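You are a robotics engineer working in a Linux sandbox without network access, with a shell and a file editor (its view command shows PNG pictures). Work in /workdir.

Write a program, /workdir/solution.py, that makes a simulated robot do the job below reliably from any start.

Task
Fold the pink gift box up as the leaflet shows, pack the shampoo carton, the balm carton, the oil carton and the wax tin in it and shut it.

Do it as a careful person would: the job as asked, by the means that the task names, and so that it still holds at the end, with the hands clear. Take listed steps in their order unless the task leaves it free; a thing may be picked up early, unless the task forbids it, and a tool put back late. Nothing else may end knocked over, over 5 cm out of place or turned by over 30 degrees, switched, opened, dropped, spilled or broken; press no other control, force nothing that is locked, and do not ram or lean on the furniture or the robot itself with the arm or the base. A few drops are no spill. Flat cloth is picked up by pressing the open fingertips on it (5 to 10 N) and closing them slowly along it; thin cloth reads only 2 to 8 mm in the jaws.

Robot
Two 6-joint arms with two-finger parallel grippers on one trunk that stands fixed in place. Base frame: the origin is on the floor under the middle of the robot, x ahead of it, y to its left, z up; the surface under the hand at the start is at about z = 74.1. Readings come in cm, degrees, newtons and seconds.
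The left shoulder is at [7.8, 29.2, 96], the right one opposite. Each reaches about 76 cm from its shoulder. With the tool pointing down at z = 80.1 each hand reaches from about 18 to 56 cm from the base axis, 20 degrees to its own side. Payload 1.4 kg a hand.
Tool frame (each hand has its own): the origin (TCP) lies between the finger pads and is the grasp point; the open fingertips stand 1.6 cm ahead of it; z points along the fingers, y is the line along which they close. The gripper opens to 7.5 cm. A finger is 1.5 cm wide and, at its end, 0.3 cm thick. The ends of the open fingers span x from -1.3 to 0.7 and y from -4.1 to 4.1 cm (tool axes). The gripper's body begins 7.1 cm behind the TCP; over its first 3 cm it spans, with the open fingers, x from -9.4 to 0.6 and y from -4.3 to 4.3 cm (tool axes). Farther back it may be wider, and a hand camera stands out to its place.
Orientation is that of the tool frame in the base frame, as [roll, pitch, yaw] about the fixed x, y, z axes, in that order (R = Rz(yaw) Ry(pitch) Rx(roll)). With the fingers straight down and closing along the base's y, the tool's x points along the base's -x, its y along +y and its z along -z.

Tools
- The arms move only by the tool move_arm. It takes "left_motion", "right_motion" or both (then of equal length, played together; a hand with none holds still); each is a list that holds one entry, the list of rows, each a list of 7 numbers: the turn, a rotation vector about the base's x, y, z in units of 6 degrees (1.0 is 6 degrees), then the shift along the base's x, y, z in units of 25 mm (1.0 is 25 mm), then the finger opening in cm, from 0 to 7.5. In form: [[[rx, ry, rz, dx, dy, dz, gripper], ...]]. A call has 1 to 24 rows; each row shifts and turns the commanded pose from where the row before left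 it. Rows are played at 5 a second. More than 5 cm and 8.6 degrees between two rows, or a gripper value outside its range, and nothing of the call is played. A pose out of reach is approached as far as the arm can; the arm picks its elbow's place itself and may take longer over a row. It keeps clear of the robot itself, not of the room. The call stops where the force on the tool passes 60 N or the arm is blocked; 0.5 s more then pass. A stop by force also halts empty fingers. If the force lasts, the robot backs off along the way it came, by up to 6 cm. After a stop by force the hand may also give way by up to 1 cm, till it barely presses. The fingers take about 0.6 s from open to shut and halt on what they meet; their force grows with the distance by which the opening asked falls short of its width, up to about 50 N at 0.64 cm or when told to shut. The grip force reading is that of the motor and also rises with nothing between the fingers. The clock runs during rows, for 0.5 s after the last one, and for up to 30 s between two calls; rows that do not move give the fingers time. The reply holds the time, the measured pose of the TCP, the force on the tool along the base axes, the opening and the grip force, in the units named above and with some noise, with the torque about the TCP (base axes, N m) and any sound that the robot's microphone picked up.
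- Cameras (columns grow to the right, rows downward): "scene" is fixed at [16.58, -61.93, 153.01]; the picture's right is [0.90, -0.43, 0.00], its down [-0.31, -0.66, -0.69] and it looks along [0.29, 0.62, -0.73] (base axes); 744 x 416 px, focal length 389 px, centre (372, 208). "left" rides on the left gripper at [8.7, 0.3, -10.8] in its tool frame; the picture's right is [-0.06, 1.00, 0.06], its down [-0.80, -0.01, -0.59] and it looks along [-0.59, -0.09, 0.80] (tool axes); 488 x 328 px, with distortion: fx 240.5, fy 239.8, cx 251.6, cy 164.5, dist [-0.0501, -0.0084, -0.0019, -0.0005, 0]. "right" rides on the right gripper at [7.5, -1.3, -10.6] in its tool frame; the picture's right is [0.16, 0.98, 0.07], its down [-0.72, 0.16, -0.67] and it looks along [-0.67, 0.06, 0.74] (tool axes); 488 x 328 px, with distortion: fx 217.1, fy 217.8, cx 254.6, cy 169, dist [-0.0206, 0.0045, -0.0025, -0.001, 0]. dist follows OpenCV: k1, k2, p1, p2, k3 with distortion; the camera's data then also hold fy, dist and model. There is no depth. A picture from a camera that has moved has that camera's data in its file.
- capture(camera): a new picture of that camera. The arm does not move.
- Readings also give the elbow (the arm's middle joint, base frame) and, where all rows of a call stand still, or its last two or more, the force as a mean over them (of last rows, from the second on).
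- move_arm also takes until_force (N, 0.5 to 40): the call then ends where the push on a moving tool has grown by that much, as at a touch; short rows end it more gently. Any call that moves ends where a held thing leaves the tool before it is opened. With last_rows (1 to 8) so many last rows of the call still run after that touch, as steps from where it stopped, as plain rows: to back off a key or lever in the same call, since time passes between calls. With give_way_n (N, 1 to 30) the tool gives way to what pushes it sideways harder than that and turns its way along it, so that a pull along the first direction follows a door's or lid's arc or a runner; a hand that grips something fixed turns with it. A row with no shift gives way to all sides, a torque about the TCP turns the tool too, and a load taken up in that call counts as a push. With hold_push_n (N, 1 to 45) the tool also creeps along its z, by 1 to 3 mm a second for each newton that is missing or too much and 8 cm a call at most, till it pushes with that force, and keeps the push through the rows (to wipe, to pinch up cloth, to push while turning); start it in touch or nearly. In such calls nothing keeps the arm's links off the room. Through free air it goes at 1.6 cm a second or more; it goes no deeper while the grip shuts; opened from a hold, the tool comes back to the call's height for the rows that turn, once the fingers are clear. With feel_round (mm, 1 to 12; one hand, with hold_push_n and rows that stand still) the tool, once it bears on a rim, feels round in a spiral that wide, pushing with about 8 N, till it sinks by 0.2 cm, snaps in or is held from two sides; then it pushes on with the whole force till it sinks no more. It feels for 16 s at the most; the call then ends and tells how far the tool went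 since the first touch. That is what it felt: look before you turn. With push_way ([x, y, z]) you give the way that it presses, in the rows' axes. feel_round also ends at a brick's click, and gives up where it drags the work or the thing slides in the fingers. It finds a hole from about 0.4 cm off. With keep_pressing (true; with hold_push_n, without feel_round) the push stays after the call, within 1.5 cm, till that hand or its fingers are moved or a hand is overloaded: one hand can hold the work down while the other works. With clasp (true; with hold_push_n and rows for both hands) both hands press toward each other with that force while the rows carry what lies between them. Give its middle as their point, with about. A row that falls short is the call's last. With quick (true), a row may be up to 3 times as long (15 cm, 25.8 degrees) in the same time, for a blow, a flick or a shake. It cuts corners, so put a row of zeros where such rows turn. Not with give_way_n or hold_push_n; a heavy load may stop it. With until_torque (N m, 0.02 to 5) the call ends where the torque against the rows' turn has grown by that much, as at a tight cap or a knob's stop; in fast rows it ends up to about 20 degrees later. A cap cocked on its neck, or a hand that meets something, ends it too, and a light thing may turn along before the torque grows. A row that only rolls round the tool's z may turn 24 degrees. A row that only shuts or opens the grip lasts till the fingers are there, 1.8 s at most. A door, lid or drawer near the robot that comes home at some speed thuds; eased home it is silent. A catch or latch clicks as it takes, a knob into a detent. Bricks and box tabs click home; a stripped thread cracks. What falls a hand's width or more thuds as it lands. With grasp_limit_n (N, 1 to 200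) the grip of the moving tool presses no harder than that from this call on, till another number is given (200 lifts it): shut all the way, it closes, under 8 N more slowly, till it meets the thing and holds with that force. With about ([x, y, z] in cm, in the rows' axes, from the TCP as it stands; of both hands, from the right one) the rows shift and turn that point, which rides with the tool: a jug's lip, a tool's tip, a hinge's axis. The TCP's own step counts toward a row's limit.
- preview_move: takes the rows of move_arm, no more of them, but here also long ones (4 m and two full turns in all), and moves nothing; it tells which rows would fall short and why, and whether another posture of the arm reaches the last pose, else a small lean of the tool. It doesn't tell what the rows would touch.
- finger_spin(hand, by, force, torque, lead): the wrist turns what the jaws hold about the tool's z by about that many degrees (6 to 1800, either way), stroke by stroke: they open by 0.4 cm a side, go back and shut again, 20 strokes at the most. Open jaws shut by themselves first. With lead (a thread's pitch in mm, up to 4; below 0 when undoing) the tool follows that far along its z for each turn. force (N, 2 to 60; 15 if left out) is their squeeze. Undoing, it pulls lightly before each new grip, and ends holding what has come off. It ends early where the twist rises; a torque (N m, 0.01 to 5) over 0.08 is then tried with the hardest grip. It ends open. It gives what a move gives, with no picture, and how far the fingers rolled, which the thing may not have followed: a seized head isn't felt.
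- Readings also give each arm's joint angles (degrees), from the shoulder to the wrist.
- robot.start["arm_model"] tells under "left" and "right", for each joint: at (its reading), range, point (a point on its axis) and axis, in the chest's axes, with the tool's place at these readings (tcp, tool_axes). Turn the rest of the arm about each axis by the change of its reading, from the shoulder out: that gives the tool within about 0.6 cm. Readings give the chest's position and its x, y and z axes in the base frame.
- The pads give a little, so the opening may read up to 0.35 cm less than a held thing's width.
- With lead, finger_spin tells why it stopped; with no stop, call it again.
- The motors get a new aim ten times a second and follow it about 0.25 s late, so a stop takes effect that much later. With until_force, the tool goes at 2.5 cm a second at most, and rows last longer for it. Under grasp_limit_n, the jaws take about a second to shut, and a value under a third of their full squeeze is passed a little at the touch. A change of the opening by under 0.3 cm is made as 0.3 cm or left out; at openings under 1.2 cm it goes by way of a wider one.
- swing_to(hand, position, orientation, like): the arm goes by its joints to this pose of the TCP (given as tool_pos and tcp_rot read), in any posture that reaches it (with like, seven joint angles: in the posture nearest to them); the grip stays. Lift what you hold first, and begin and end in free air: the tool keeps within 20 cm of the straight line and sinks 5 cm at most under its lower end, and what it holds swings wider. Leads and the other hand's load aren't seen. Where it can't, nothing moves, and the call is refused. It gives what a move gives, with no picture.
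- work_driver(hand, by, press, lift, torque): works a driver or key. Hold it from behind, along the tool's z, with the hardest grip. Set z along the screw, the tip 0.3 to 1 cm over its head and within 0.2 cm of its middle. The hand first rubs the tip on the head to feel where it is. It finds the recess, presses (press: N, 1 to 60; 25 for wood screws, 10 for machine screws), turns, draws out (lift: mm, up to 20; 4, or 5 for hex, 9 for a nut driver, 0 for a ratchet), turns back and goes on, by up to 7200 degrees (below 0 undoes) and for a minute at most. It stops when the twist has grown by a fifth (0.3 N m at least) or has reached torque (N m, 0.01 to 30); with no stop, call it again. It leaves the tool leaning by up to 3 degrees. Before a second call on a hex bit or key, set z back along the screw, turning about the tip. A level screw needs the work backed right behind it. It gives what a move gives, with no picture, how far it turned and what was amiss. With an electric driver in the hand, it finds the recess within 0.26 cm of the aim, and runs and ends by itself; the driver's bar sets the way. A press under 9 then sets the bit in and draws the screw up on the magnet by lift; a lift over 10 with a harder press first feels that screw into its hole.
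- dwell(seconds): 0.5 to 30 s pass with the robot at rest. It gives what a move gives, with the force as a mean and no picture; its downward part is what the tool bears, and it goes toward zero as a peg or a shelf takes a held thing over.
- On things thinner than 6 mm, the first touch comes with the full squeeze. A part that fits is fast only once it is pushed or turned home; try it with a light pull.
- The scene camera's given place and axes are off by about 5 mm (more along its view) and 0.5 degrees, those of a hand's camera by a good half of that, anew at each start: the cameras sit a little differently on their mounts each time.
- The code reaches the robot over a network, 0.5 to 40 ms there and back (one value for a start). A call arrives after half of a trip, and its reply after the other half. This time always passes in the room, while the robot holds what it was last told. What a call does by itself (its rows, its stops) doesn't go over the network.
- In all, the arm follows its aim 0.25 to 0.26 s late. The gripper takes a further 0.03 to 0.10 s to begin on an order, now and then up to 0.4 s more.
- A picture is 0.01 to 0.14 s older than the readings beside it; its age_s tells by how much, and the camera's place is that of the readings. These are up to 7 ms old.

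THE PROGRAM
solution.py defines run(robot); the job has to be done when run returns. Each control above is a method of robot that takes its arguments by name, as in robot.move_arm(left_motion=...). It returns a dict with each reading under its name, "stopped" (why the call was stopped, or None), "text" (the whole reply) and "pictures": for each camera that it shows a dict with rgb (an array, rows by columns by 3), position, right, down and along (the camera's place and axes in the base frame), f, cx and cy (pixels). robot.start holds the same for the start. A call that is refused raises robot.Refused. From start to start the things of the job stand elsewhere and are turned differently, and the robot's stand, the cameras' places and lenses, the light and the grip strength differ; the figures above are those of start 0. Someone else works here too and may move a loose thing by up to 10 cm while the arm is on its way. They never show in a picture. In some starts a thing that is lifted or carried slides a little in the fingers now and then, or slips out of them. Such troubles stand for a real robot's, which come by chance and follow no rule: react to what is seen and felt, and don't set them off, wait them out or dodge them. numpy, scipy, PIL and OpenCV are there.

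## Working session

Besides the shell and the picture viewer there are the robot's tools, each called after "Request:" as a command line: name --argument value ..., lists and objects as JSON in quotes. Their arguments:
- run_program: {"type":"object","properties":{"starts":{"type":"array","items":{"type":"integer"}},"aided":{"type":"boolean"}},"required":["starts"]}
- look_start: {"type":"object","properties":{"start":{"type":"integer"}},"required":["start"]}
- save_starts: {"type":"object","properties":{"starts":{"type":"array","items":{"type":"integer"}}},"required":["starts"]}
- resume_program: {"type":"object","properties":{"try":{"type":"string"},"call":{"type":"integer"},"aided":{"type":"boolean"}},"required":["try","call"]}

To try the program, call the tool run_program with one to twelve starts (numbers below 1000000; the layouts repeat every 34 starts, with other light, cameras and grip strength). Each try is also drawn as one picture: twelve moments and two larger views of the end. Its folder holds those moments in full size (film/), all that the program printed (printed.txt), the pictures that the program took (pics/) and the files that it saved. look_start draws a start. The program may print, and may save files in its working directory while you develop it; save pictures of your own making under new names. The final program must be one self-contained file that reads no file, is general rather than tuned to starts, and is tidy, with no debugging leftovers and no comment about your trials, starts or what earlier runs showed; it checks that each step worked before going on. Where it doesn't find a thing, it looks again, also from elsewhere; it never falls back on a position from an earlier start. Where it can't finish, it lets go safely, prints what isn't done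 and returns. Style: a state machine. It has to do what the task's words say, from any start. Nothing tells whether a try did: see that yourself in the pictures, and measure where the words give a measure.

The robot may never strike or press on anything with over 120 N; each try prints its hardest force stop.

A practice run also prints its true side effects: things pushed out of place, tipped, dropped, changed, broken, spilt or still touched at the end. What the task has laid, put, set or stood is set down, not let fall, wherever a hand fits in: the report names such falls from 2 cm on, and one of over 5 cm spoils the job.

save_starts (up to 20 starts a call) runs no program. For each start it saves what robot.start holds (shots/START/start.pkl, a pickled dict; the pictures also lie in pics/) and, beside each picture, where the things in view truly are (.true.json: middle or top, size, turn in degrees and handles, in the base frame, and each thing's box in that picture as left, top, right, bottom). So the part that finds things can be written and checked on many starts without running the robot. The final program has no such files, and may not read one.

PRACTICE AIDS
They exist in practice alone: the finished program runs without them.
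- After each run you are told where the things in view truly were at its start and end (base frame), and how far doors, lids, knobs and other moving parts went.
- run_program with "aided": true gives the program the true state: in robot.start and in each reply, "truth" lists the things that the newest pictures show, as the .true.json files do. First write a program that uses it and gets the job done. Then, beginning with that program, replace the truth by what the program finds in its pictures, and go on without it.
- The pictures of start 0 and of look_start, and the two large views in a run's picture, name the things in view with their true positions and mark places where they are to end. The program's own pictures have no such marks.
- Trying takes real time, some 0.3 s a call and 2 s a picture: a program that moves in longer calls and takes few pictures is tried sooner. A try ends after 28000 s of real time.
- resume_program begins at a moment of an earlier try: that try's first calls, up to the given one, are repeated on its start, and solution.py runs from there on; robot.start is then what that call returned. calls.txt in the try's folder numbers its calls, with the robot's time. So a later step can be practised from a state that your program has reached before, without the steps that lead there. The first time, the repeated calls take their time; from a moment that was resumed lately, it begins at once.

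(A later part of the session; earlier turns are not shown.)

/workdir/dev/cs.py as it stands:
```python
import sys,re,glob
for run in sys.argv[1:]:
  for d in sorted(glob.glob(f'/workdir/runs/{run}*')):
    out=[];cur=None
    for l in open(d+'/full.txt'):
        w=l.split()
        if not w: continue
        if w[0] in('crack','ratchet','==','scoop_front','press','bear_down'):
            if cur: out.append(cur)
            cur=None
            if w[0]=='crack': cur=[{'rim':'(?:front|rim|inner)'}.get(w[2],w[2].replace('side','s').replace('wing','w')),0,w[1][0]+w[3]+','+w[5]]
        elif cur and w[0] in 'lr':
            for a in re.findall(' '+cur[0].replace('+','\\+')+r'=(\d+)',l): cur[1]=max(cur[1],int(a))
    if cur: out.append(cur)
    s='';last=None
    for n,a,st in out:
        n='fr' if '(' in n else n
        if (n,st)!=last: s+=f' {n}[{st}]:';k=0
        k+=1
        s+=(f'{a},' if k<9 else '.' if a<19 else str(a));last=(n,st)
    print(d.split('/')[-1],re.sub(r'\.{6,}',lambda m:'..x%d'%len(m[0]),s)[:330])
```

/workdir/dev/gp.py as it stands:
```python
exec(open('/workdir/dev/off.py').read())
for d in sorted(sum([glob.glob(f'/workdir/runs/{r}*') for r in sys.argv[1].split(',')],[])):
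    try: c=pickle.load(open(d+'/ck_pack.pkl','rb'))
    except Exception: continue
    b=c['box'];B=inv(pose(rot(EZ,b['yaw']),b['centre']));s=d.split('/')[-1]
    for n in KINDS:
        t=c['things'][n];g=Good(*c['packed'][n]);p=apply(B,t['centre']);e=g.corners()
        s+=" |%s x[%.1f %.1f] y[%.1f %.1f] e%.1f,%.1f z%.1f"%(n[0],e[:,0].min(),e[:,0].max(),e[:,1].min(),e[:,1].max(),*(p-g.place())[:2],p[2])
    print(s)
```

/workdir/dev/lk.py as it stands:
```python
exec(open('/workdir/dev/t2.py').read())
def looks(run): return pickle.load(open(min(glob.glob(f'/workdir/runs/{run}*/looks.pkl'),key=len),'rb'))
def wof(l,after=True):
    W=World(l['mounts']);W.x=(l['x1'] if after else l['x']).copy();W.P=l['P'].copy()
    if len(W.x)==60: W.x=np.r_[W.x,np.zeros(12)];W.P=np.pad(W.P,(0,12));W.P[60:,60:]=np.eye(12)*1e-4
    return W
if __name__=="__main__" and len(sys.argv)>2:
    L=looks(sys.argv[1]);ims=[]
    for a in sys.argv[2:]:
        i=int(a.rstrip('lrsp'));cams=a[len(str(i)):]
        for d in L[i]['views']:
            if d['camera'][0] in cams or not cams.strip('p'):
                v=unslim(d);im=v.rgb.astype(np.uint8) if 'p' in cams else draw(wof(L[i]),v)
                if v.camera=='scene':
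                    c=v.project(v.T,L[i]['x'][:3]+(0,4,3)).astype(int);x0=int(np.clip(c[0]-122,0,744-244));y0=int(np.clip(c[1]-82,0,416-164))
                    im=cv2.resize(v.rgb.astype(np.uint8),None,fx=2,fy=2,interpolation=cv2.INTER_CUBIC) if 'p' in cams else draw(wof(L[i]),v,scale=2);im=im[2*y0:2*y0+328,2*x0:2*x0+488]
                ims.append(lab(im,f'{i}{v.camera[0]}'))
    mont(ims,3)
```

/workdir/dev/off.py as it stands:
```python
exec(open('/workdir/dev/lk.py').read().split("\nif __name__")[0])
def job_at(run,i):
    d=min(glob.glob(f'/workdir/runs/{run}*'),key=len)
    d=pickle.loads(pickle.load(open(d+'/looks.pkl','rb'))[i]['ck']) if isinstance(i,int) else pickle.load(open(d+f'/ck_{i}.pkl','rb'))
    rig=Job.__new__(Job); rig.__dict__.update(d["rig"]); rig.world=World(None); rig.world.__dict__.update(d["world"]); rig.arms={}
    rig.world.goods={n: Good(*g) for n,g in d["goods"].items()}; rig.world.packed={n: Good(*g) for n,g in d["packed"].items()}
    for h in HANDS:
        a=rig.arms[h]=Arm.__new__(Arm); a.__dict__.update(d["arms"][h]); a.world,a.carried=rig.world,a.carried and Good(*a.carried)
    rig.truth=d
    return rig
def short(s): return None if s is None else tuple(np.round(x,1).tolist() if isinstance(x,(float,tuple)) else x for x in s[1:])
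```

Request:
run_program --starts '[22,23,24,25,26,27,28,6]' --aided true

```text
start 22: the program ran to its end; ended at 1710 s after 1223 calls; force stops 0; side effects: none; picture: runs/115_start22/film.png
truly, at the start (base frame, cm): pink gift box middle [44.0, 9.3, 73.6], turned 171.0 degrees; shampoo carton middle [48.3, 35.1, 74.5], turned -117.0 degrees; pink gift box inside top [44.0, 9.2, 73.8], turned 171.0 degrees; balm carton middle [55.4, -33.6, 74.6], turned -74.0 degrees; oil carton middle [41.0, -29.2, 74.5], turned -90.0 degrees; wax tin middle [35.9, 39.0, 74.6], turned 158.0 degrees; pink gift box right lid wing middle [30.4, -9.7, 73.6], turned to 0.0 degrees (shut 90.0, open 0.0); pink gift box right back ear middle [31.0, 0.7, 73.6], turned to 0.0 degrees (shut 90.0, open 0.0); pink gift box right front ear middle [34.2, 21.7, 73.6], turned to -0.0 degrees (shut 90.0, open 0.0); pink gift box right side middle [32.6, 11.1, 73.6], turned to -0.0 degrees (shut 90.0, open 0.0); pink gift box lid middle [40.9, -11.0, 73.6], turned to -0.0 degrees (shut 90.0, open 0.0); pink gift box back wall middle [42.4, -1.1, 73.6], turned to -0.0 degrees (shut 90.0, open 0.0); pink gift box lid flap middle [39.4, -20.4, 73.6], turned to 0.0 degrees (shut 90.0, open 0.0); pink gift box front wall middle [45.6, 19.7, 73.6], turned to -0.0 degrees (shut 90.0, open 0.0); pink gift box wall top middle [46.0, 22.4, 73.6], turned to -0.0 degrees (shut 90.0, open 0.0); pink gift box inner wall middle [46.4, 25.0, 73.6], turned to -0.0 degrees (shut 90.0, open 0.0)
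truly, at the end (base frame, cm): pink gift box wall top middle [46.7, 15.7, 78.4], turned to 81.4 degrees (shut 90.0, open 0.0); pink gift box front wall middle [46.7, 16.0, 76.0], turned to 89.5 degrees (shut 90.0, open 0.0); pink gift box inner wall middle [46.7, 15.3, 76.1], turned to 97.9 degrees (shut 90.0, open 0.0); pink gift box right side middle [37.3, 8.2, 76.0], turned to 90.1 degrees (shut 90.0, open 0.0); pink gift box right lid wing middle [37.8, 7.7, 76.3], turned to 94.0 degrees (shut 90.0, open 0.0); pink gift box lid middle [46.4, 7.1, 78.1], turned to 94.4 degrees (shut 90.0, open 0.0); pink gift box left side middle [55.6, 7.5, 76.0], turned to 89.5 degrees (shut 90.0, open 0.0); pink gift box right back ear middle [39.6, 0.2, 76.0], turned to 89.4 degrees (shut 90.0, open 0.0); pink gift box back wall middle [46.1, -0.4, 76.0], turned to 87.5 degrees (shut 90.0, open 0.0)
truly, parts that move: pink gift box right lid wing turns from 90 (shut) to 0 (open) degrees: 0 at the start, 0 to 172 on the way, 94 at the end; pink gift box right back ear turns from 90 (shut) to 0 (open) degrees: 0 at the start, -33.1 to 172 on the way, 89.4 at the end; pink gift box right front ear turns from 90 (shut) to 0 (open) degrees: -0 at the start, -32.7 to 172 on the way, 89.6 at the end; pink gift box right side turns from 90 (shut) to 0 (open) degrees: -0 at the start, -0 to 150 on the way, 90.1 at the end; pink gift box lid turns from 90 (shut) to 0 (open) degrees: -0 at the start, -2.8 to 94.4 on the way, 94.4 at the end; pink gift box back wall turns from 90 (shut) to 0 (open) degrees: -0 at the start, -0.6 to 90.8 on the way, 87.5 at the end; pink gift box lid flap turns from 90 (shut) to 0 (open) degrees: 0 at the start, 0 to 112.6 on the way, 84.9 at the end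; pink gift box front wall turns from 90 (shut) to 0 (open) degrees: -0 at the start, -0.1 to 90.6 on the way, 89.5 at the end

start 23: the program ran to its end; ended at 1486 s after 1078 calls; force stops 0; side effects: none; picture: runs/115_start23/film.png
truly, at the start (base frame, cm): pink gift box middle [48.4, -10.6, 74.4], turned -14.0 degrees; shampoo carton middle [42.6, -39.4, 75.3], turned -98.0 degrees; pink gift box inside top [48.4, -10.4, 74.5], turned -14.0 degrees; balm carton middle [41.4, 43.5, 75.3], turned -115.0 degrees; oil carton middle [53.3, -38.1, 75.3], turned 148.0 degrees; wax tin middle [42.1, 29.6, 75.2], turned 28.0 degrees; pink gift box left front ear middle [34.5, -18.1, 74.4], turned to -0.0 degrees (shut 90.0, open 0.0); pink gift box left side middle [37.2, -7.7, 74.4], turned to 0.0 degrees (shut 90.0, open 0.0); pink gift box left back ear middle [39.9, 2.5, 74.4], turned to 0.0 degrees (shut 90.0, open 0.0); pink gift box left lid wing middle [43.4, 12.2, 74.4], turned to 0.0 degrees (shut 90.0, open 0.0); pink gift box front wall middle [45.7, -20.8, 74.4], turned to -0.0 degrees (shut 90.0, open 0.0); pink gift box wall top middle [45.1, -23.4, 74.4], turned to -0.0 degrees (shut 90.0, open 0.0); pink gift box inner wall middle [44.4, -25.9, 74.4], turned to 0.0 degrees (shut 90.0, open 0.0); pink gift box back wall middle [51.0, -0.4, 74.4], turned to -0.0 degrees (shut 90.0, open 0.0); pink gift box lid middle [53.5, 9.3, 74.4], turned to 0.0 degrees (shut 90.0, open 0.0); pink gift box right front ear middle [56.8, -23.8, 74.4], turned to -0.0 degrees (shut 90.0, open 0.0)
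truly, at the end (base frame, cm): pink gift box wall top middle [49.1, -15.6, 79.1], turned to 81.9 degrees (shut 90.0, open 0.0); pink gift box left side middle [38.1, -10.8, 76.7], turned to 90.6 degrees (shut 90.0, open 0.0); pink gift box left lid wing middle [38.4, -10.3, 77.2], turned to 92.5 degrees (shut 90.0, open 0.0); pink gift box front wall middle [49.3, -15.9, 76.7], turned to 89.5 degrees (shut 90.0, open 0.0); pink gift box inner wall middle [49.1, -15.2, 76.9], turned to 98.4 degrees (shut 90.0, open 0.0); pink gift box lid flap middle [48.9, -14.8, 77.1], turned to 85.8 degrees (shut 90.0, open 0.0); pink gift box lid middle [46.6, -7.4, 79.0], turned to 92.6 degrees (shut 90.0, open 0.0); pink gift box back wall middle [44.3, -0.2, 76.7], turned to 87.6 degrees (shut 90.0, open 0.0); pink gift box right side middle [55.5, -5.3, 76.7], turned to 89.2 degrees (shut 90.0, open 0.0)
truly, parts that move: pink gift box left front ear turns from 90 (shut) to 0 (open) degrees: -0 at the start, -51.3 to 172 on the way, 89.6 at the end; pink gift box left side turns from 90 (shut) to 0 (open) degrees: 0 at the start, 0 to 155.4 on the way, 90.6 at the end; pink gift box left back ear turns from 90 (shut) to 0 (open) degrees: 0 at the start, -51.7 to 172 on the way, 95.4 at the end; pink gift box left lid wing turns from 90 (shut) to 0 (open) degrees: 0 at the start, 0 to 172 on the way, 92.5 at the end; pink gift box front wall turns from 90 (shut) to 0 (open) degrees: -0 at the start, -0.1 to 90.7 on the way, 89.5 at the end; pink gift box wall top turns from 90 (shut) to 0 (open) degrees: -0 at the start, -0.1 to 111.3 on the way, 81.9 at the end; pink gift box inner wall turns from 90 (shut) to 0 (open) degrees: 0 at the start, 0 to 106.2 on the way, 98.4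 at the end; pink gift box back wall turns from 90 (shut) to 0 (open) degrees: -0 at the start, -0.7 to 90.6 on the way, 87.6 at the end

start 24: the program ran to its end; ended at 1545 s after 1086 calls; force stops 0; side effects: none; picture: runs/115_start24/film.png
truly, at the start (base frame, cm): pink gift box middle [43.6, -4.5, 74.6], turned 24.0 degrees; shampoo carton middle [43.4, 33.5, 75.6], turned 152.0 degrees; pink gift box inside top [43.5, -4.3, 74.7], turned 24.0 degrees; balm carton middle [63.0, -29.8, 75.5], turned -172.0 degrees; oil carton middle [41.0, -28.5, 75.6], turned -159.0 degrees; wax tin middle [59.5, 31.9, 75.6], turned 79.0 degrees; pink gift box left side middle [33.0, -9.2, 74.6], turned to 0.0 degrees (shut 90.0, open 0.0); pink gift box lid middle [35.3, 14.3, 74.6], turned to -0.0 degrees (shut 90.0, open 0.0); pink gift box lid flap middle [31.4, 23.0, 74.6], turned to 0.0 degrees (shut 90.0, open 0.0); pink gift box left front ear middle [37.4, -19.0, 74.6], turned to -0.0 degrees (shut 90.0, open 0.0); pink gift box right lid wing middle [44.7, 18.8, 74.6], turned to 0.0 degrees (shut 90.0, open 0.0); pink gift box left lid wing middle [25.5, 10.3, 74.6], turned to 0.0 degrees (shut 90.0, open 0.0); pink gift box left back ear middle [28.8, 0.4, 74.6], turned to 0.0 degrees (shut 90.0, open 0.0); pink gift box back wall middle [39.3, 5.1, 74.6], turned to -0.0 degrees (shut 90.0, open 0.0); pink gift box front wall middle [47.8, -14.1, 74.6], turned to -0.0 degrees (shut 90.0, open 0.0); pink gift box right back ear middle [49.8, 9.7, 74.6], turned to 0.0 degrees (shut 90.0, open 0.0)
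truly, at the end (base frame, cm): pink gift box wall top middle [46.9, -16.4, 79.3], turned to 87.4 degrees (shut 90.0, open 0.0); pink gift box front wall middle [47.0, -16.8, 76.9], turned to 89.4 degrees (shut 90.0, open 0.0); pink gift box lid flap middle [46.8, -15.6, 77.1], turned to 86.0 degrees (shut 90.0, open 0.0); pink gift box left side middle [36.3, -10.7, 76.9], turned to 89.3 degrees (shut 90.0, open 0.0); pink gift box left lid wing middle [36.6, -10.2, 77.3], turned to 88.7 degrees (shut 90.0, open 0.0); pink gift box lid middle [45.1, -8.1, 79.1], turned to 93.5 degrees (shut 90.0, open 0.0); pink gift box right side middle [54.2, -6.8, 76.9], turned to 90.2 degrees (shut 90.0, open 0.0); pink gift box back wall middle [43.5, -0.7, 76.9], turned to 87.4 degrees (shut 90.0, open 0.0)
truly, parts that move: pink gift box left side turns from 90 (shut) to 0 (open) degrees: 0 at the start, 0 to 161.7 on the way, 89.3 at the end; pink gift box lid turns from 90 (shut) to 0 (open) degrees: -0 at the start, -1 to 93.5 on the way, 93.5 at the end; pink gift box lid flap turns from 90 (shut) to 0 (open) degrees: 0 at the start, 0 to 119 on the way, 86 at the end; pink gift box left front ear turns from 90 (shut) to 0 (open) degrees: -0 at the start, -74.3 to 172 on the way, 89.6 at the end; pink gift box right lid wing turns from 90 (shut) to 0 (open) degrees: 0 at the start, 0 to 172 on the way, 99.1 at the end; pink gift box left lid wing turns from 90 (shut) to 0 (open) degrees: 0 at the start, 0 to 157.8 on the way, 88.7 at the end; pink gift box left back ear turns from 90 (shut) to 0 (open) degrees: 0 at the start, -74.6 to 172 on the way, 89.4 at the end; pink gift box back wall turns from 90 (shut) to 0 (open) degrees: -0 at the start, -1.4 to 90.6 on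 the way, 87.4 at the end

start 25: the program ran to its end; ended at 1401 s after 1044 calls; force stops 0; side effects: none; picture: runs/115_start25/film.png
truly, at the start (base frame, cm): pink gift box middle [39.8, -5.1, 74.2], turned 8.0 degrees; shampoo carton middle [55.7, -33.9, 75.2], turned -102.0 degrees; pink gift box inside top [39.8, -5.0, 74.4], turned 8.0 degrees; balm carton middle [29.6, -35.8, 75.2], turned 55.0 degrees; oil carton middle [48.1, 43.0, 75.2], turned -130.0 degrees; wax tin middle [37.6, 29.5, 75.2], turned -136.0 degrees; pink gift box left lid wing middle [26.5, 14.0, 74.2], turned to 0.0 degrees (shut 90.0, open 0.0); pink gift box lid middle [37.0, 15.2, 74.2], turned to 0.0 degrees (shut 90.0, open 0.0); pink gift box back wall middle [38.4, 5.3, 74.2], turned to -0.0 degrees (shut 90.0, open 0.0); pink gift box left back ear middle [27.0, 3.6, 74.2], turned to 0.0 degrees (shut 90.0, open 0.0); pink gift box left front ear middle [29.9, -17.4, 74.2], turned to 0.0 degrees (shut 90.0, open 0.0); pink gift box lid flap middle [35.6, 24.6, 74.2], turned to -0.0 degrees (shut 90.0, open 0.0); pink gift box left side middle [28.4, -6.8, 74.2], turned to -0.0 degrees (shut 90.0, open 0.0); pink gift box right lid wing middle [47.3, 17.0, 74.2], turned to 0.0 degrees (shut 90.0, open 0.0); pink gift box front wall middle [41.3, -15.6, 74.2], turned to 0.0 degrees (shut 90.0, open 0.0); pink gift box wall top middle [41.7, -18.2, 74.2], turned to 0.0 degrees (shut 90.0, open 0.0)
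truly, at the end (base frame, cm): pink gift box wall top middle [41.2, -17.1, 79.0], turned to 85.6 degrees (shut 90.0, open 0.0); pink gift box front wall middle [41.2, -17.4, 76.6], turned to 89.4 degrees (shut 90.0, open 0.0); pink gift box lid flap middle [41.2, -16.2, 76.6], turned to 85.4 degrees (shut 90.0, open 0.0); pink gift box left side middle [32.1, -9.1, 76.6], turned to 89.5 degrees (shut 90.0, open 0.0); pink gift box left lid wing middle [32.5, -8.6, 76.9], turned to 87.7 degrees (shut 90.0, open 0.0); pink gift box lid middle [41.3, -8.5, 78.7], turned to 94.0 degrees (shut 90.0, open 0.0); pink gift box right side middle [50.5, -9.4, 76.6], turned to 89.5 degrees (shut 90.0, open 0.0); pink gift box back wall middle [41.4, -1.0, 76.6], turned to 87.4 degrees (shut 90.0, open 0.0); dryer nozzle middle [-0.9, 59.8, 78.1], turned -1.0 degrees
truly, parts that move: pink gift box left lid wing turns from 90 (shut) to 0 (open) degrees: 0 at the start, 0 to 172 on the way, 87.7 at the end; pink gift box lid turns from 90 (shut) to 0 (open) degrees: 0 at the start, 0 to 94 on the way, 94 at the end; pink gift box back wall turns from 90 (shut) to 0 (open) degrees: -0 at the start, -0.2 to 90.6 on the way, 87.4 at the end; pink gift box left back ear turns from 90 (shut) to 0 (open) degrees: 0 at the start, -18.4 to 172 on the way, 89.5 at the end; pink gift box left front ear turns from 90 (shut) to 0 (open) degrees: 0 at the start, -18.4 to 172 on the way, 89.6 at the end; pink gift box lid flap turns from 90 (shut) to 0 (open) degrees: -0 at the start, -0 to 111.8 on the way, 85.4 at the end; pink gift box left side turns from 90 (shut) to 0 (open) degrees: -0 at the start, -0 to 145 on the way, 89.5 at the end; pink gift box right lid wing turns from 90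 (shut) to 0 (open) degrees: 0 at the start, 0 to 172 on the way, 95.4 at the end

start 26: the program ran to its end; ended at 1546 s after 1079 calls; force stops 0; side effects: none; picture: runs/115_start26/film.png
truly, at the start (base frame, cm): pink gift box middle [42.6, 0.8, 74.0], turned 26.0 degrees; shampoo carton middle [60.3, 33.0, 75.1], turned 154.0 degrees; pink gift box inside top [42.5, 0.9, 74.2], turned 26.0 degrees; balm carton middle [42.7, -48.5, 74.9], turned -82.0 degrees; oil carton middle [49.0, -38.0, 75.0], turned -32.0 degrees; wax tin middle [36.4, 38.8, 74.9], turned -41.0 degrees; pink gift box left front ear middle [36.9, -13.9, 74.0], turned to -0.0 degrees (shut 90.0, open 0.0); pink gift box back wall middle [38.1, 10.3, 74.0], turned to 0.0 degrees (shut 90.0, open 0.0); pink gift box left back ear middle [27.7, 5.2, 74.0], turned to 0.0 degrees (shut 90.0, open 0.0); pink gift box left lid wing middle [24.1, 15.0, 74.0], turned to 0.0 degrees (shut 90.0, open 0.0); pink gift box lid middle [33.7, 19.3, 74.0], turned to 0.0 degrees (shut 90.0, open 0.0); pink gift box left side middle [32.2, -4.2, 74.0], turned to 0.0 degrees (shut 90.0, open 0.0); pink gift box wall top middle [48.3, -11.1, 74.0], turned to 0.0 degrees (shut 90.0, open 0.0); pink gift box inner wall middle [49.5, -13.5, 74.0], turned to 0.0 degrees (shut 90.0, open 0.0); pink gift box front wall middle [47.2, -8.7, 74.0], turned to -0.0 degrees (shut 90.0, open 0.0); pink gift box lid flap middle [29.6, 27.9, 74.0], turned to 0.0 degrees (shut 90.0, open 0.0)
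truly, at the end (base frame, cm): pink gift box wall top middle [40.9, -8.1, 78.8], turned to 84.5 degrees (shut 90.0, open 0.0); pink gift box front wall middle [40.9, -8.4, 76.4], turned to 89.4 degrees (shut 90.0, open 0.0); pink gift box back wall middle [41.3, 8.0, 76.4], turned to 87.5 degrees (shut 90.0, open 0.0); pink gift box left lid wing middle [32.6, 0.4, 76.6], turned to 97.3 degrees (shut 90.0, open 0.0); pink gift box lid middle [41.1, 0.5, 78.4], turned to 95.0 degrees (shut 90.0, open 0.0); pink gift box left side middle [31.9, 0.0, 76.4], turned to 90.1 degrees (shut 90.0, open 0.0); pink gift box right side middle [50.2, -0.4, 76.4], turned to 90.3 degrees (shut 90.0, open 0.0)
truly, parts that move: pink gift box left front ear turns from 90 (shut) to 0 (open) degrees: -0 at the start, -75.6 to 172 on the way, 89.6 at the end; pink gift box back wall turns from 90 (shut) to 0 (open) degrees: 0 at the start, -1.5 to 90.6 on the way, 87.5 at the end; pink gift box left back ear turns from 90 (shut) to 0 (open) degrees: 0 at the start, -75.9 to 172 on the way, 89.4 at the end; pink gift box left lid wing turns from 90 (shut) to 0 (open) degrees: 0 at the start, 0 to 172 on the way, 97.3 at the end; pink gift box lid turns from 90 (shut) to 0 (open) degrees: 0 at the start, -0.1 to 95 on the way, 95 at the end; pink gift box left side turns from 90 (shut) to 0 (open) degrees: 0 at the start, 0 to 162 on the way, 90.1 at the end; pink gift box wall top turns from 90 (shut) to 0 (open) degrees: 0 at the start, -0.2 to 105.8 on the way, 84.5 at the end; pink gift box inner wall turns from 90 (shut) to 0 (open) degrees: 0 at the start, 0 to 110.6 on the way, 94.7 at the end

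start 27: the program ran to its end; ended at 1583 s after 1118 calls; force stops 0; side effects: none; picture: runs/115_start27/film.png
truly, at the start (base frame, cm): pink gift box middle [50.4, -15.5, 74.8], turned 12.0 degrees; shampoo carton middle [53.7, 34.9, 75.7], turned 172.0 degrees; pink gift box inside top [50.4, -15.3, 75.0], turned 12.0 degrees; balm carton middle [48.9, -47.2, 75.8], turned 79.0 degrees; oil carton middle [60.2, -39.7, 75.8], turned 141.0 degrees; wax tin middle [50.1, 25.2, 75.8], turned 102.0 degrees; pink gift box left front ear middle [41.4, -28.4, 74.8], turned to -0.0 degrees (shut 90.0, open 0.0); pink gift box lid flap middle [44.1, 13.9, 74.8], turned to 0.0 degrees (shut 90.0, open 0.0)
truly, at the end (base frame, cm): pink gift box wall top middle [45.8, -24.1, 79.6], turned to 80.4 degrees (shut 90.0, open 0.0); pink gift box front wall middle [45.9, -24.4, 77.2], turned to 89.5 degrees (shut 90.0, open 0.0); pink gift box inner wall middle [45.8, -23.7, 77.3], turned to 98.7 degrees (shut 90.0, open 0.0); pink gift box lid flap middle [45.8, -23.2, 77.5], turned to 86.5 degrees (shut 90.0, open 0.0); pink gift box left side middle [36.5, -16.5, 77.2], turned to 90.9 degrees (shut 90.0, open 0.0); pink gift box left lid wing middle [37.1, -16.1, 77.7], turned to 98.6 degrees (shut 90.0, open 0.0); pink gift box lid middle [45.6, -15.5, 79.5], turned to 93.1 degrees (shut 90.0, open 0.0); pink gift box right side middle [54.8, -15.9, 77.2], turned to 89.3 degrees (shut 90.0, open 0.0); pink gift box back wall middle [45.3, -7.9, 77.2], turned to 87.4 degrees (shut 90.0, open 0.0)
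truly, parts that move: pink gift box left front ear turns from 90 (shut) to 0 (open) degrees: -0 at the start, -55.7 to 172 on the way, 89.6 at the end; pink gift box lid flap turns from 90 (shut) to 0 (open) degrees: 0 at the start, 0 to 110.9 on the way, 86.5 at the end; pink gift box left side turns from 90 (shut) to 0 (open) degrees: 0 at the start, 0 to 156.8 on the way, 90.9 at the end; pink gift box inner wall turns from 90 (shut) to 0 (open) degrees: 0 at the start, 0 to 109 on the way, 98.7 at the end; pink gift box wall top turns from 90 (shut) to 0 (open) degrees: -0 at the start, -0.2 to 96 on the way, 80.4 at the end; pink gift box front wall turns from 90 (shut) to 0 (open) degrees: -0 at the start, -0.1 to 90.6 on the way, 89.5 at the end; pink gift box left back ear turns from 90 (shut) to 0 (open) degrees: 0 at the start, -56 to 172 on the way, 89.5 at the end; pink gift box right front ear turns from 90 (shut) to 0 (open) degrees: -0 at the start, -36.4 to 172 on the way, 89.8 at the end

start 28: the program ran to its end; ended at 1542 s after 1108 calls; force stops 0; side effects: none; picture: runs/115_start28/film.png
truly, at the start (base frame, cm): pink gift box middle [42.4, -10.6, 74.6], turned -15.0 degrees; shampoo carton middle [35.9, 24.9, 75.5], turned 126.0 degrees; pink gift box inside top [42.4, -10.4, 74.7], turned -15.0 degrees; balm carton middle [40.0, -43.2, 75.5], turned -92.0 degrees; oil carton middle [38.8, -55.3, 75.6], turned -12.0 degrees; wax tin middle [31.5, 35.4, 75.6], turned -171.0 degrees; pink gift box left back ear middle [33.9, 2.4, 74.6], turned to 0.0 degrees (shut 90.0, open 0.0); pink gift box left side middle [31.2, -7.7, 74.6], turned to 0.0 degrees (shut 90.0, open 0.0); pink gift box left lid wing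 middle [37.5, 12.2, 74.6], turned to 0.0 degrees (shut 90.0, open 0.0); pink gift box left front ear middle [28.5, -18.1, 74.6], turned to -0.0 degrees (shut 90.0, open 0.0); pink gift box back wall middle [45.0, -0.4, 74.6], turned to -0.0 degrees (shut 90.0, open 0.0); pink gift box front wall middle [39.7, -20.8, 74.6], turned to -0.0 degrees (shut 90.0, open 0.0); pink gift box wall top middle [39.0, -23.4, 74.6], turned to -0.0 degrees (shut 90.0, open 0.0); pink gift box inner wall middle [38.4, -26.0, 74.6], turned to 0.0 degrees (shut 90.0, open 0.0); pink gift box lid middle [47.5, 9.3, 74.6], turned to 0.0 degrees (shut 90.0, open 0.0); pink gift box right front ear middle [50.8, -23.9, 74.6], turned to -0.0 degrees (shut 90.0, open 0.0)
truly, at the end (base frame, cm): pink gift box inside top [39.2, -9.1, 74.7], turned 2.0 degrees; pink gift box wall top middle [39.5, -17.2, 79.3], turned to 81.0 degrees (shut 90.0, open 0.0); pink gift box front wall middle [39.5, -17.5, 77.0], turned to 89.5 degrees (shut 90.0, open 0.0); pink gift box inner wall middle [39.5, -16.8, 77.1], turned to 98.0 degrees (shut 90.0, open 0.0); pink gift box left side middle [30.1, -9.7, 77.0], turned to 89.6 degrees (shut 90.0, open 0.0); pink gift box left lid wing middle [30.6, -9.2, 77.2], turned to 94.2 degrees (shut 90.0, open 0.0); pink gift box lid middle [39.2, -8.6, 79.0], turned to 94.5 degrees (shut 90.0, open 0.0); pink gift box right side middle [48.4, -8.9, 77.0], turned to 89.6 degrees (shut 90.0, open 0.0); pink gift box back wall middle [38.9, -1.1, 77.0], turned to 87.5 degrees (shut 90.0, open 0.0)
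truly, parts that move: pink gift box left back ear turns from 90 (shut) to 0 (open) degrees: 0 at the start, -30.9 to 172 on the way, 89.4 at the end; pink gift box left side turns from 90 (shut) to 0 (open) degrees: 0 at the start, 0 to 149.6 on the way, 89.6 at the end; pink gift box left lid wing turns from 90 (shut) to 0 (open) degrees: 0 at the start, 0 to 172 on the way, 94.2 at the end; pink gift box left front ear turns from 90 (shut) to 0 (open) degrees: -0 at the start, -19.1 to 172 on the way, 89.6 at the end; pink gift box back wall turns from 90 (shut) to 0 (open) degrees: -0 at the start, -1.1 to 90.7 on the way, 87.5 at the end; pink gift box front wall turns from 90 (shut) to 0 (open) degrees: -0 at the start, -0.1 to 90.7 on the way, 89.5 at the end; pink gift box wall top turns from 90 (shut) to 0 (open) degrees: -0 at the start, -0.1 to 106.6 on the way, 81 at the end; pink gift box inner wall turns from 90 (shut) to 0 (open) degrees: 0 at the start, 0 to 108.7 on the way, 98 at the end

start 6: the program ran to its end; ended at 1475 s after 1136 calls; force stops 0; side effects: care box front is still touched; picture: runs/115_start6/film.png
truly, at the start (base frame, cm): pink gift box middle [50.7, 5.0, 74.1], turned 0.0 degrees; shampoo carton middle [42.9, 43.4, 75.0], turned 44.0 degrees; pink gift box inside top [50.7, 5.2, 74.3], turned 0.0 degrees; balm carton middle [38.0, -36.3, 75.1], turned -124.0 degrees; oil carton middle [59.1, -35.0, 75.1], turned 164.0 degrees; wax tin middle [32.5, -5.3, 75.1], turned -33.0 degrees; pink gift box left back ear middle [39.2, 15.5, 74.1], turned to 0.0 degrees (shut 90.0, open 0.0); pink gift box left side middle [39.2, 5.0, 74.1], turned to 0.0 degrees (shut 90.0, open 0.0); pink gift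 box left lid wing middle [40.2, 25.8, 74.1], turned to 0.0 degrees (shut 90.0, open 0.0); pink gift box back wall middle [50.7, 15.6, 74.1], turned to -0.0 degrees (shut 90.0, open 0.0); pink gift box left front ear middle [39.2, -5.7, 74.1], turned to -0.0 degrees (shut 90.0, open 0.0); pink gift box lid middle [50.7, 25.6, 74.1], turned to 0.0 degrees (shut 90.0, open 0.0); pink gift box inner wall middle [50.7, -10.8, 74.1], turned to 0.0 degrees (shut 90.0, open 0.0); pink gift box front wall middle [50.7, -5.5, 74.1], turned to -0.0 degrees (shut 90.0, open 0.0); pink gift box wall top middle [50.7, -8.2, 74.1], turned to -0.0 degrees (shut 90.0, open 0.0); pink gift box lid flap middle [50.6, 35.1, 74.1], turned to 0.0 degrees (shut 90.0, open 0.0)
truly, at the end (base frame, cm): pink gift box middle [35.7, -8.5, 74.1], turned -12.0 degrees; shampoo carton middle [42.9, 43.4, 75.0], turned 44.0 degrees; pink gift box inside top [35.7, -8.4, 74.3], turned -12.0 degrees; balm carton middle [38.0, -36.3, 75.1], turned -124.0 degrees; oil carton middle [59.1, -35.0, 75.1], turned 164.0 degrees; wax tin middle [47.7, -28.1, 75.1], turned -91.0 degrees; pink gift box inner wall middle [32.4, -24.0, 74.1], turned to 0.5 degrees (shut 90.0, open 0.0); pink gift box wall top middle [32.9, -21.5, 74.1], turned to -0.9 degrees (shut 90.0, open 0.0); pink gift box front wall middle [33.5, -18.8, 74.1], turned to 0.2 degrees (shut 90.0, open 0.0); pink gift box left front ear middle [27.5, -14.7, 77.0], turned to 92.0 degrees (shut 90.0, open 0.0); pink gift box right front ear middle [40.3, -17.4, 76.7], turned to 92.6 degrees (shut 90.0, open 0.0); pink gift box left side middle [26.3, -6.5, 76.4], turned to 79.3 degrees (shut 90.0, open 0.0); pink gift box right side middle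 [44.8, -10.5, 76.5], turned to 86.3 degrees (shut 90.0, open 0.0); pink gift box left back ear middle [30.5, 0.5, 76.9], turned to 90.5 degrees (shut 90.0, open 0.0); pink gift box right back ear middle [43.8, -2.3, 76.6], turned to 90.5 degrees (shut 90.0, open 0.0); pink gift box lid flap middle [42.0, 20.9, 74.1], turned to 0.1 degrees (shut 90.0, open 0.0)
truly, parts that move: pink gift box left back ear turns from 90 (shut) to 0 (open) degrees: 0 at the start, -8.2 to 172 on the way, 90.5 at the end; pink gift box left side turns from 90 (shut) to 0 (open) degrees: 0 at the start, 0 to 138.8 on the way, 79.3 at the end; pink gift box left lid wing turns from 90 (shut) to 0 (open) degrees: 0 at the start, 0 to 0 on the way, 0 at the end; pink gift box back wall turns from 90 (shut) to 0 (open) degrees: -0 at the start, -0.9 to 0.4 on the way, -0.1 at the end; pink gift box left front ear turns from 90 (shut) to 0 (open) degrees: -0 at the start, -8.2 to 172 on the way, 92 at the end; pink gift box lid turns from 90 (shut) to 0 (open) degrees: 0 at the start, -0.5 to 0.1 on the way, 0.1 at the end; pink gift box inner wall turns from 90 (shut) to 0 (open) degrees: 0 at the start, 0 to 13.6 on the way, 0.5 at the end; pink gift box front wall turns from 90 (shut) to 0 (open) degrees: -0 at the start, -0.1 to 0.3 on the way, 0.2 at the end
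```

```bash
cd /workdir && cp -r src dev/old/src_115 && for s in 22 23 24 25 26 27 28 6; do echo "-- $s"; grep "SETBACK\|Setback\|Not done\|The box is" runs/115_start$s/full.txt | cut -c1-150 | uniq -c | head -14; done; python3 dev/gp.py 115_start22 115_start23 115_start24 115_start25 115_start26 115_start27 115_start28 2>&1 | tail -30
```

```text
-- 22
      1 SETBACK the card's edge slips off the finger count_slip ['fold_sides', 'crease', 'count_slip']
      1 SETBACK the right arm was stopped after_stop ['pack', 'f', 'stow']
-- 23
      1 SETBACK the wax tin is not where it was confirm ['raise_back', 'arrange', 'clear_for']
-- 24
-- 25
      2 SETBACK the box has crept away crease ['fold_sides', 'crease']
      1 SETBACK the oil carton is not where it was confirm ['pack', 'f', 'pick']
-- 26
-- 27
-- 28
      1 SETBACK the shampoo carton is not where it was confirm ['raise_back', 'arrange', 'clear_for']
      1 SETBACK the back wall did not come up raise_back ['raise_back']
      1 SETBACK the balm carton is not where it was confirm ['pack', 'f', 'pick']
-- 6
      1 SETBACK the left arm was stopped after_stop ['fold_sides', 'crease', 'f']
      1 SETBACK the card's edge slips off the finger count_slip ['fold_sides', 'crease', 'count_slip']
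      2 SETBACK the box has crept away crease ['fold_sides', 'crease']
      1 SETBACK the box has been moved look_again ['fold_ears', 'ear_stance', 'arrange']
      2 SETBACK an ear does not stay in fold_ears ['fold_ears']
      1 SETBACK the right arm was stopped after_stop ['fold_front', 'f', 'crack']
115_start22 |b x[-6.8 -3.0] y[-4.1 6.8] e-0.1,-0.2 z1.3 |s x[-2.7 7.5] y[2.7 7.3] e-0.2,-0.2 z1.2 |o x[4.2 6.9] y[-6.5 1.7] e-0.2,-0.3 z1.2 |w x[-1.7 3.6] y[-4.7 0.5] e-0.3,-0.1 z1.3
```

```bash
cd /workdir && python3 dev/cs.py 115_start6 2>&1 | tail -40; grep -n ">>\|SETBACK\|^==" runs/115_start6/full.txt | cut -c1-170 | tail -50
```

```text
115_start6  s-[l-6,-12]:8,11,32, s+[l6,4]:13, s+[l6,-3]:13,11,30,37, fr[r-1.5,-3]:14,
1:== survey
15:== fold_sides
82:  >> stopped in row 3 (left hand): the arm was blocked (hand on something outside); the commanded pose is now the measured one [0.7, -0.5, 1.3] [0.7, -0.1, -0.4]
84:SETBACK the left arm was stopped after_stop ['fold_sides', 'crease', 'f']
86:== recover
107:== fold_sides
370:SETBACK the card's edge slips off the finger count_slip ['fold_sides', 'crease', 'count_slip']
372:== recover
389:== fold_sides
550:SETBACK the box has crept away crease ['fold_sides', 'crease']
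552:== recover
571:== fold_sides
598:SETBACK the box has crept away crease ['fold_sides', 'crease']
600:== recover
620:== fold_sides
660:== fold_ears
665:SETBACK the box has been moved look_again ['fold_ears', 'ear_stance', 'arrange']
667:== recover
686:== fold_sides
718:== fold_ears
945:SETBACK an ear does not stay in fold_ears ['fold_ears']
947:== recover
967:== fold_sides
970:== fold_ears
1073:SETBACK an ear does not stay in fold_ears ['fold_ears']
1075:== recover
1095:== fold_sides
1098:== fold_ears
1120:== fold_front
1144:  >> stopped in row 3 (right hand): the arm was blocked (hand on something outside); the commanded pose is now the measured one [0.1, -0.2, 0.1] [-0.5, -0.7, 2.0]
1146:SETBACK the right arm was stopped after_stop ['fold_front', 'f', 'crack']
```

```bash
cd /workdir && sed -n '1120,1150p' runs/115_start6/full.txt | cut -c1-200; echo ....; sed -n '70,84p' runs/115_start6/full.txt | cut -c1-200; cat dev/x1.py | head -40; cat h.sh
```

```text
== fold_front
  l [-13.   42.6  17.5] m [-0.  -0.2  0.1] F [0 0 0] g4.9/0 
  r [ -2.3 -14.7   7.6] m [ 0.2 -0.   0.1] F [1 0 0] g7.5/0 
  crack right rim -1.5 90 -3 5.1 3.4
  r [ -1.3 -11.    2.7] m [ 0.2 -0.2  0.2] F [0 0 0] g7.5/0 
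 look#137 c1117 r 0.87 [-0.4  0.  -0.4 -0.1] 
  r [ -1.6 -11.    1.2] m [-0.1 -0.1 -0. ] F [1 1 0] g7.5/0 
  r [ -1.7 -10.9   1.1] m [-0.2 -0.  -0.1] F [ 0  0 -1] g7.5/0 
  r [ -1.7 -10.9   1.1] m [-0.2 -0.  -0.1] F [ 1  0 -1] g7.5/0 
  r [ -1.4 -10.9   0.5] m [ 0.1 -0.1  0.2] F [ 2 -2 -5] g7.5/0 
  r [ -1.8 -11.2   0. ] m [-0.3 -0.3 -0.3] F [  3  -3 -43] g7.5/0 
  r [ -1.9 -11.    0. ] m [-0.4 -0.2 -0.3] F [  0   3 -43] g7.5/0 
  r [ -1.7 -10.9   0.1] m [-0.2 -0.1 -0.2] F [  3   5 -42] g7.5/0 
  r [ -1.8 -10.9   0. ] m [-0.3 -0.1 -0.2] F [  2   6 -44] g7.5/0 
  r [ -1.7 -10.9   0.1] m [-0.2 -0.  -0.2] F [  1   7 -43] g7.5/0 
  r [ -1.7 -10.9   0.1] m [-0.2 -0.1 -0.2] F [  1   7 -42] g7.5/0 
  r [ -1.9 -11.    0. ] m [-0.4 -0.2 -0.3] F [  2   0 -40] g7.5/0 
  r [ -1.7 -11.    0.1] m [-0.2 -0.2 -0.2] F [  2   4 -40] g7.0/16 
  r [ -1.7 -11.1   0.1] m [-0.1 -0.  -0. ] F [  1  13 -45] g6.9/15 inner=2 rim=3
  r [ -1.8 -11.    0.1] m [-0.   0.1 -0. ] F [  2  13 -44] g6.9/16 inner=4
  r [ -1.8 -11.    0.1] m [-0.  0.  0.] F [  2  11 -45] g6.9/17 inner=7 rim=7
  r [ -1.8 -11.    0.1] m [ 0. -0.  0.] F [  2  12 -45] g6.9/15 inner=9 rim=9
  r [ -1.9 -11.    0.1] m [-0.  0.  0.] F [  1  11 -45] g6.8/15 inner=11
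  r [ -1.8 -11.1   0.2] m [ 0. -0.  0.] F [  1  12 -43] g6.7/15 inner=14 rim=12
  >> stopped in row 3 (right hand): the arm was blocked (hand on something outside); the commanded pose is now the measured one [0.1, -0.2, 0.1] [-0.5, -0.7, 2.0]
  r [ -2.9 -12.6   1. ] m [-1.1 -1.4  0.8] F [ 0  1 -2] g6.4/0 inner=0 rim=-1
SETBACK the right arm was stopped after_stop ['fold_front', 'f', 'crack']
   cpu 1
END call 1136 t=1475 be-=90 s-=79 fe-=92 rim=-1 s+=86 fe+=93 be+=90 box=35.7,-8.5,-12,t0
....
  l [-7.2  6.8 -0.2] m [-0.4  0.8 -0.5] F [  6   0 -40] g7.5/0 
  l [-7.2  6.8 -0.2] m [-0.4  0.8 -0.5] F [ -3   3 -40] g7.5/0 
  l [-7.3  6.9 -0.2] m [-0.5  0.9 -0.5] F [  3   2 -41] g6.8/17 
  l [-7.3  6.9 -0.2] m [0.1 0.1 0. ] F [ 12  -1 -40] g6.8/16 s-=4
  l [-7.2  7.  -0.2] m [ 0.  0. -0.] F [ 11  -1 -41] g6.8/17 s-=8
  l [-7.3  7.  -0.2] m [-0.1  0.1 -0. ] F [ 12   1 -43] g6.7/16 s-=12
  l [-7.1  7.1 -0.1] m [0.2 0.  0.1] F [ 12  -1 -43] g6.7/14 s-=15
  l [-7.2  7.  -0.1] m [ 0. -0.  0.] F [ 12  -1 -43] g6.7/15 s-=19
  l [-7.2  7.1 -0.1] m [-0.  0.  0.] F [ 10   1 -42] g6.6/15 s-=23
  l [-7.2  7.1 -0. ] m [0. 0. 0.] F [ 11  -1 -44] g6.5/12 s-=26
  l [-7.4  7.1 -0.1] m [-0.1  0.  -0. ] F [ 13   0 -42] g6.2/14 s-=30
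  l [-7.7  7.2 -0.1] m [-0.2  0.  -0.1] F [ 11  -1 -42] g5.8/12 s-=32
  >> stopped in row 3 (left hand): the arm was blocked (hand on something outside); the commanded pose is now the measured one [0.7, -0.5, 1.3] [0.7, -0.1, -0.4]
  l [-8.8  7.   0.8] m [-0.9 -0.2  0.8] F [-1  0 -1] g5.3/0 s-=12 box=51.1,5.1,0,t0
SETBACK the left arm was stopped after_stop ['fold_sides', 'crease', 'f']
def main(robot):
    Dev.cheat = False; Dev.verbose = 0; Dev.maxfails = 7; Dev.until = None
    work(restore(Job, robot) if CK else Job(robot), State[START])
#!/bin/bash
# h.sh RUN 'from-regex' N [skip]: N compact lines of full.txt from the first match on
awk "/$2/{f=1} f" $(ls -d /workdir/runs/${1}* | awk '{print length, $0}' | sort -n | head -1 | cut -d' ' -f2)/full.txt | sed 's/  */ /g; s/\[ /[/g; s/ \]/]/g; s/rim:80... inner:99...//; s/hand out of reach, approached as far as the arm can//' | head -$3 | tail -n +${4:-1} | cut -c1-135
```

```bash
cd /workdir && cat dev/hook.py | head -130; cat dev/off.py; grep -h "was blocked" runs/1[01]*/full.txt | cut -c1-110 | sort | uniq -c | sort -rn | head
```

```text
# ======== dev hook
import pickle, base64, zlib, traceback, time
np.set_printoptions(suppress=True, linewidth=200, precision=2)
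SHORT = {"left side":"side-","right side":"side+","left front ear":"front ear-","right front ear":"front ear+","left back ear":"back ear-","right back ear":"back ear+","front wall":"front","wall top":"rim","inner wall":"inner","back wall":"back","lid":"lid","left lid wing":"wing-","right lid wing":"wing+","lid flap":"flap"}
AB = {n: n.replace("front ear", "fe").replace("back ear", "be").replace("side", "s").replace("wing", "w") for n in NAMES}
class Dev:
    ang = {}; box = None; things = {}; calls = 0; clock = 0; verbose = True; rig = None; looks = []; cheat = True; said = {}; keep = True; fine = ()
def P(*a, files=("out.txt", "full.txt")):
    for n in files:
        with open(n, "a") as f: f.write(" ".join(str(x) for x in a) + "\n")
def V(*a): P(*a, files=("full.txt",))
def dnote(r):
    for t in r.get("truth") or []:
        n = t["name"].replace("pink gift box ", "")
        if n in SHORT: Dev.ang[SHORT[n]] = t["now"]
        elif n == "pink gift box": Dev.box = t
        else: Dev.things[n] = t
    Dev.clock = r.get("clock", Dev.clock)
def differs(n, a):
    b = Dev.said.get(n, 0)
    if n != "box": return abs(a - b) >= 2
    return b == 0 or (abs(np.array(a.replace("t", "").split(","), float) - np.array(b.replace("t", "").split(","), float)) > (0.25, 0.25, 1.5, 1.5)).any()
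def tstr(full=False):
    now = {AB[n]: int(round(a)) for n, a in Dev.ang.items()}
    if Dev.box: now["box"] = "%.1f,%.1f,%.0f,t%s" % (*Dev.box["centre"][:2], Dev.box["yaw"], Dev.box["tilt"])
    s = " ".join(f"{n}={a}" for n, a in now.items() if (a != 0 if full else differs(n, a)))
    Dev.said.update({n: a for n, a in now.items() if full or differs(n, a)})
    return s
class Spy:
    def __init__(s, r): s._r = r; s.start = r.start; s.Refused = r.Refused; dnote(r.start)
    def __getattr__(s, n):
        def f(**kw):
            Dev.calls += 1
            r = getattr(s._r, n)(**kw); dnote(r)
            if n != "capture":
                for l in r["text"].split("\n"):
                    if not l.startswith(("clock", "left_", "right_", "chest")) and "joints allow" not in l and "stops so far" not in l: P("  >>", l[:200], *([r["left_ft_force"], r["right_ft_force"]] if l.startswith("stopped") else []))
            return r
        return f
_go = Arm.go
def go(self, *steps, **kw):
    try: _go(self, *steps, **kw)
    finally:
        if steps:
            B = inv(self.world.box()); s = steps[-1]; t = tstr()
            (P if Dev.verbose > (not t) else V)(f"  {self.hand[0]}", apply(B @ self.place(), s.point).round(1), "m", (B[:3, :3] @ self.miss(s)).round(1), "F", (B[:3, :3] @ -self.force).round().astype(int), "g%.1f/%.0f" % (self.width, self.squeeze), t, *["%.1f" % a for n, a in sorted(Dev.ang.items()) if AB[n] in Dev.fine])
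Arm.go = go
_ra = Arm.realign
def ra(self):
    d = self.read - self.command; _ra(self); P("  realign", self.hand, d.round(1), (self.read - self.command).round(1), self.adrift)
Arm.realign = ra
_look = Rig.look
def slim(v):
    return dict(camera=v.camera, T=v.T, pic=v.pic, free=np.packbits(v.free), read=v.read, bend=v.bend)
_vi = View.__init__
def vi(self, camera, picture, gains=1):
    _vi(self, camera, picture, gains); self.pic = dict(picture, gains=gains); self.pic["rgb"] = cv2.imencode(".png", np.asarray(picture["rgb"], np.uint8))[1]
View.__init__ = vi
def look(self, cameras=(*HANDS, "scene"), doubts=None, earlier=()):
    W = self.world; x0, P0 = W.x.copy(), W.P.copy()
    views = _look(self, cameras, doubts, earlier)
    if Dev.keep: Dev.looks.append(dict(views=[slim(v) for v in (*earlier, *views)], ck=pickle.dumps(snap(self)), x=x0, P=P0, x1=W.x.copy(), doubts=doubts, ang=dict(Dev.ang), box=Dev.box, things=dict(Dev.things), mounts=W.mounts, call=Dev.calls))
    hit, due = map(np.array, W.support(views, W.x, 1.5, False))
    bad = {n: (round(W.angle(n)), round(a)) for n, a in Dev.ang.items() if abs(W.angle(n) - a) > 5 + 12 * (a < 0) or n in "&".join(doubts or {}).split("&")}
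    e = W.x[:4] - [*Dev.box["centre"][:2], Dev.box["foot_top_z"][0], Dev.box["yaw"]] if Dev.box else W.x[:4]
    loud = bad or Dev.verbose > 1 or abs(e[:3]).max() > 2.5 or hit.sum() < 0.5 * due.sum()
    (P if loud else V)(f" look#{len(Dev.looks)-1} c{Dev.calls}", "".join(c[0] for c in cameras), "%.2f" % (hit.sum() / (due.sum() + 1)), e.round(1), " ".join(f"{AB[n]}:{a}/{b}" for n, (a, b) in bad.items()))
    if Dev.cheat:
        for n, (a, b) in bad.items():
            if abs(a - b) > 6: W.expect(n, b, 2)
    return views
Rig.look = look
def snap(rig):
    return dict(world={k: v for k, v in rig.world.__dict__.items() if k not in ("goods", "packed")}, goods={n: tuple(g) for n, g in rig.world.goods.items()}, packed={n: tuple(g) for n, g in rig.world.packed.items()},
             arms={h: {k: (v and tuple(v) if k == "carried" else v) for k, v in a.__dict__.items() if k not in ("robot", "world", "mate")} for h, a in rig.arms.items()},
             rig={k: v for k, v in rig.__dict__.items() if k not in ("robot", "world", "arms")}, ang=Dev.ang, box=Dev.box, things=Dev.things, calls=Dev.calls)
def checkpoint(rig, tag):
    pickle.dump(snap(rig), open(f"ck_{tag}.pkl", "wb")); P(f"CK {tag} c{Dev.calls} t={Dev.clock:.0f}", tstr(True))
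def restore(cls, robot):
    d = pickle.loads(zlib.decompress(base64.b64decode(CK)))
    rig = cls.__new__(cls); rig.__dict__.update(d["rig"]); rig.robot = robot
    rig.world = World(None); rig.world.__dict__.update(d["world"]); rig.arms = {}
    rig.world.goods = {n: Good(*g) for n, g in d["goods"].items()}
    rig.world.packed = {n: Good(*g) for n, g in d.get("packed", {}).items()}
    for h in HANDS:
        a = rig.arms[h] = Arm.__new__(Arm); a.clicks = 0; a.adrift = True; a.angles = robot.start[h + "_joint angles"]; a.__dict__.update(d["arms"][h]); a.robot, a.world, a.carried = robot, rig.world, a.carried and Good(*a.carried)
    for h in HANDS: rig.arms[h].mate = rig.arms[OTHER[h]]
    if any(len(r) > 2 for r in rig.doubts.values()): rig.doubts = {}
    Dev.ang, Dev.box, Dev.things, Dev.calls = d["ang"], d["box"], d["things"], d["calls"]; tstr()
    return rig
def short(s): return None if s is None else " ".join(str(np.round(x, 1).tolist() if isinstance(x, (float, tuple)) else x) for x in s[1:])
def run(robot):
    try: main(Spy(robot))
    except Halt: pass
    except Exception: P(traceback.format_exc()[-900:])
    P(f"END call {Dev.calls} t={Dev.clock:.0f}", tstr(True))
    pickle.dump(Dev.looks, open("looks.pkl", "wb"))
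exec(open('/workdir/dev/lk.py').read().split("\nif __name__")[0])
def job_at(run,i):
    d=min(glob.glob(f'/workdir/runs/{run}*'),key=len)
    d=pickle.loads(pickle.load(open(d+'/looks.pkl','rb'))[i]['ck']) if isinstance(i,int) else pickle.load(open(d+f'/ck_{i}.pkl','rb'))
    rig=Job.__new__(Job); rig.__dict__.update(d["rig"]); rig.world=World(None); rig.world.__dict__.update(d["world"]); rig.arms={}
    rig.world.goods={n: Good(*g) for n,g in d["goods"].items()}; rig.world.packed={n: Good(*g) for n,g in d["packed"].items()}
    for h in HANDS:
        a=rig.arms[h]=Arm.__new__(Arm); a.__dict__.update(d["arms"][h]); a.world,a.carried=rig.world,a.carried and Good(*a.carried)
    rig.truth=d
    return rig
def short(s): return None if s is None else tuple(np.round(x,1).tolist() if isinstance(x,(float,tuple)) else x for x in s[1:])
      3   >> stopped in row 3 (left hand): the arm was blocked (hand on something outside); the commanded pose is now 
      1   >> stopped in row 3 (right hand): the arm was blocked (hand on something outside); the commanded pose is now
```

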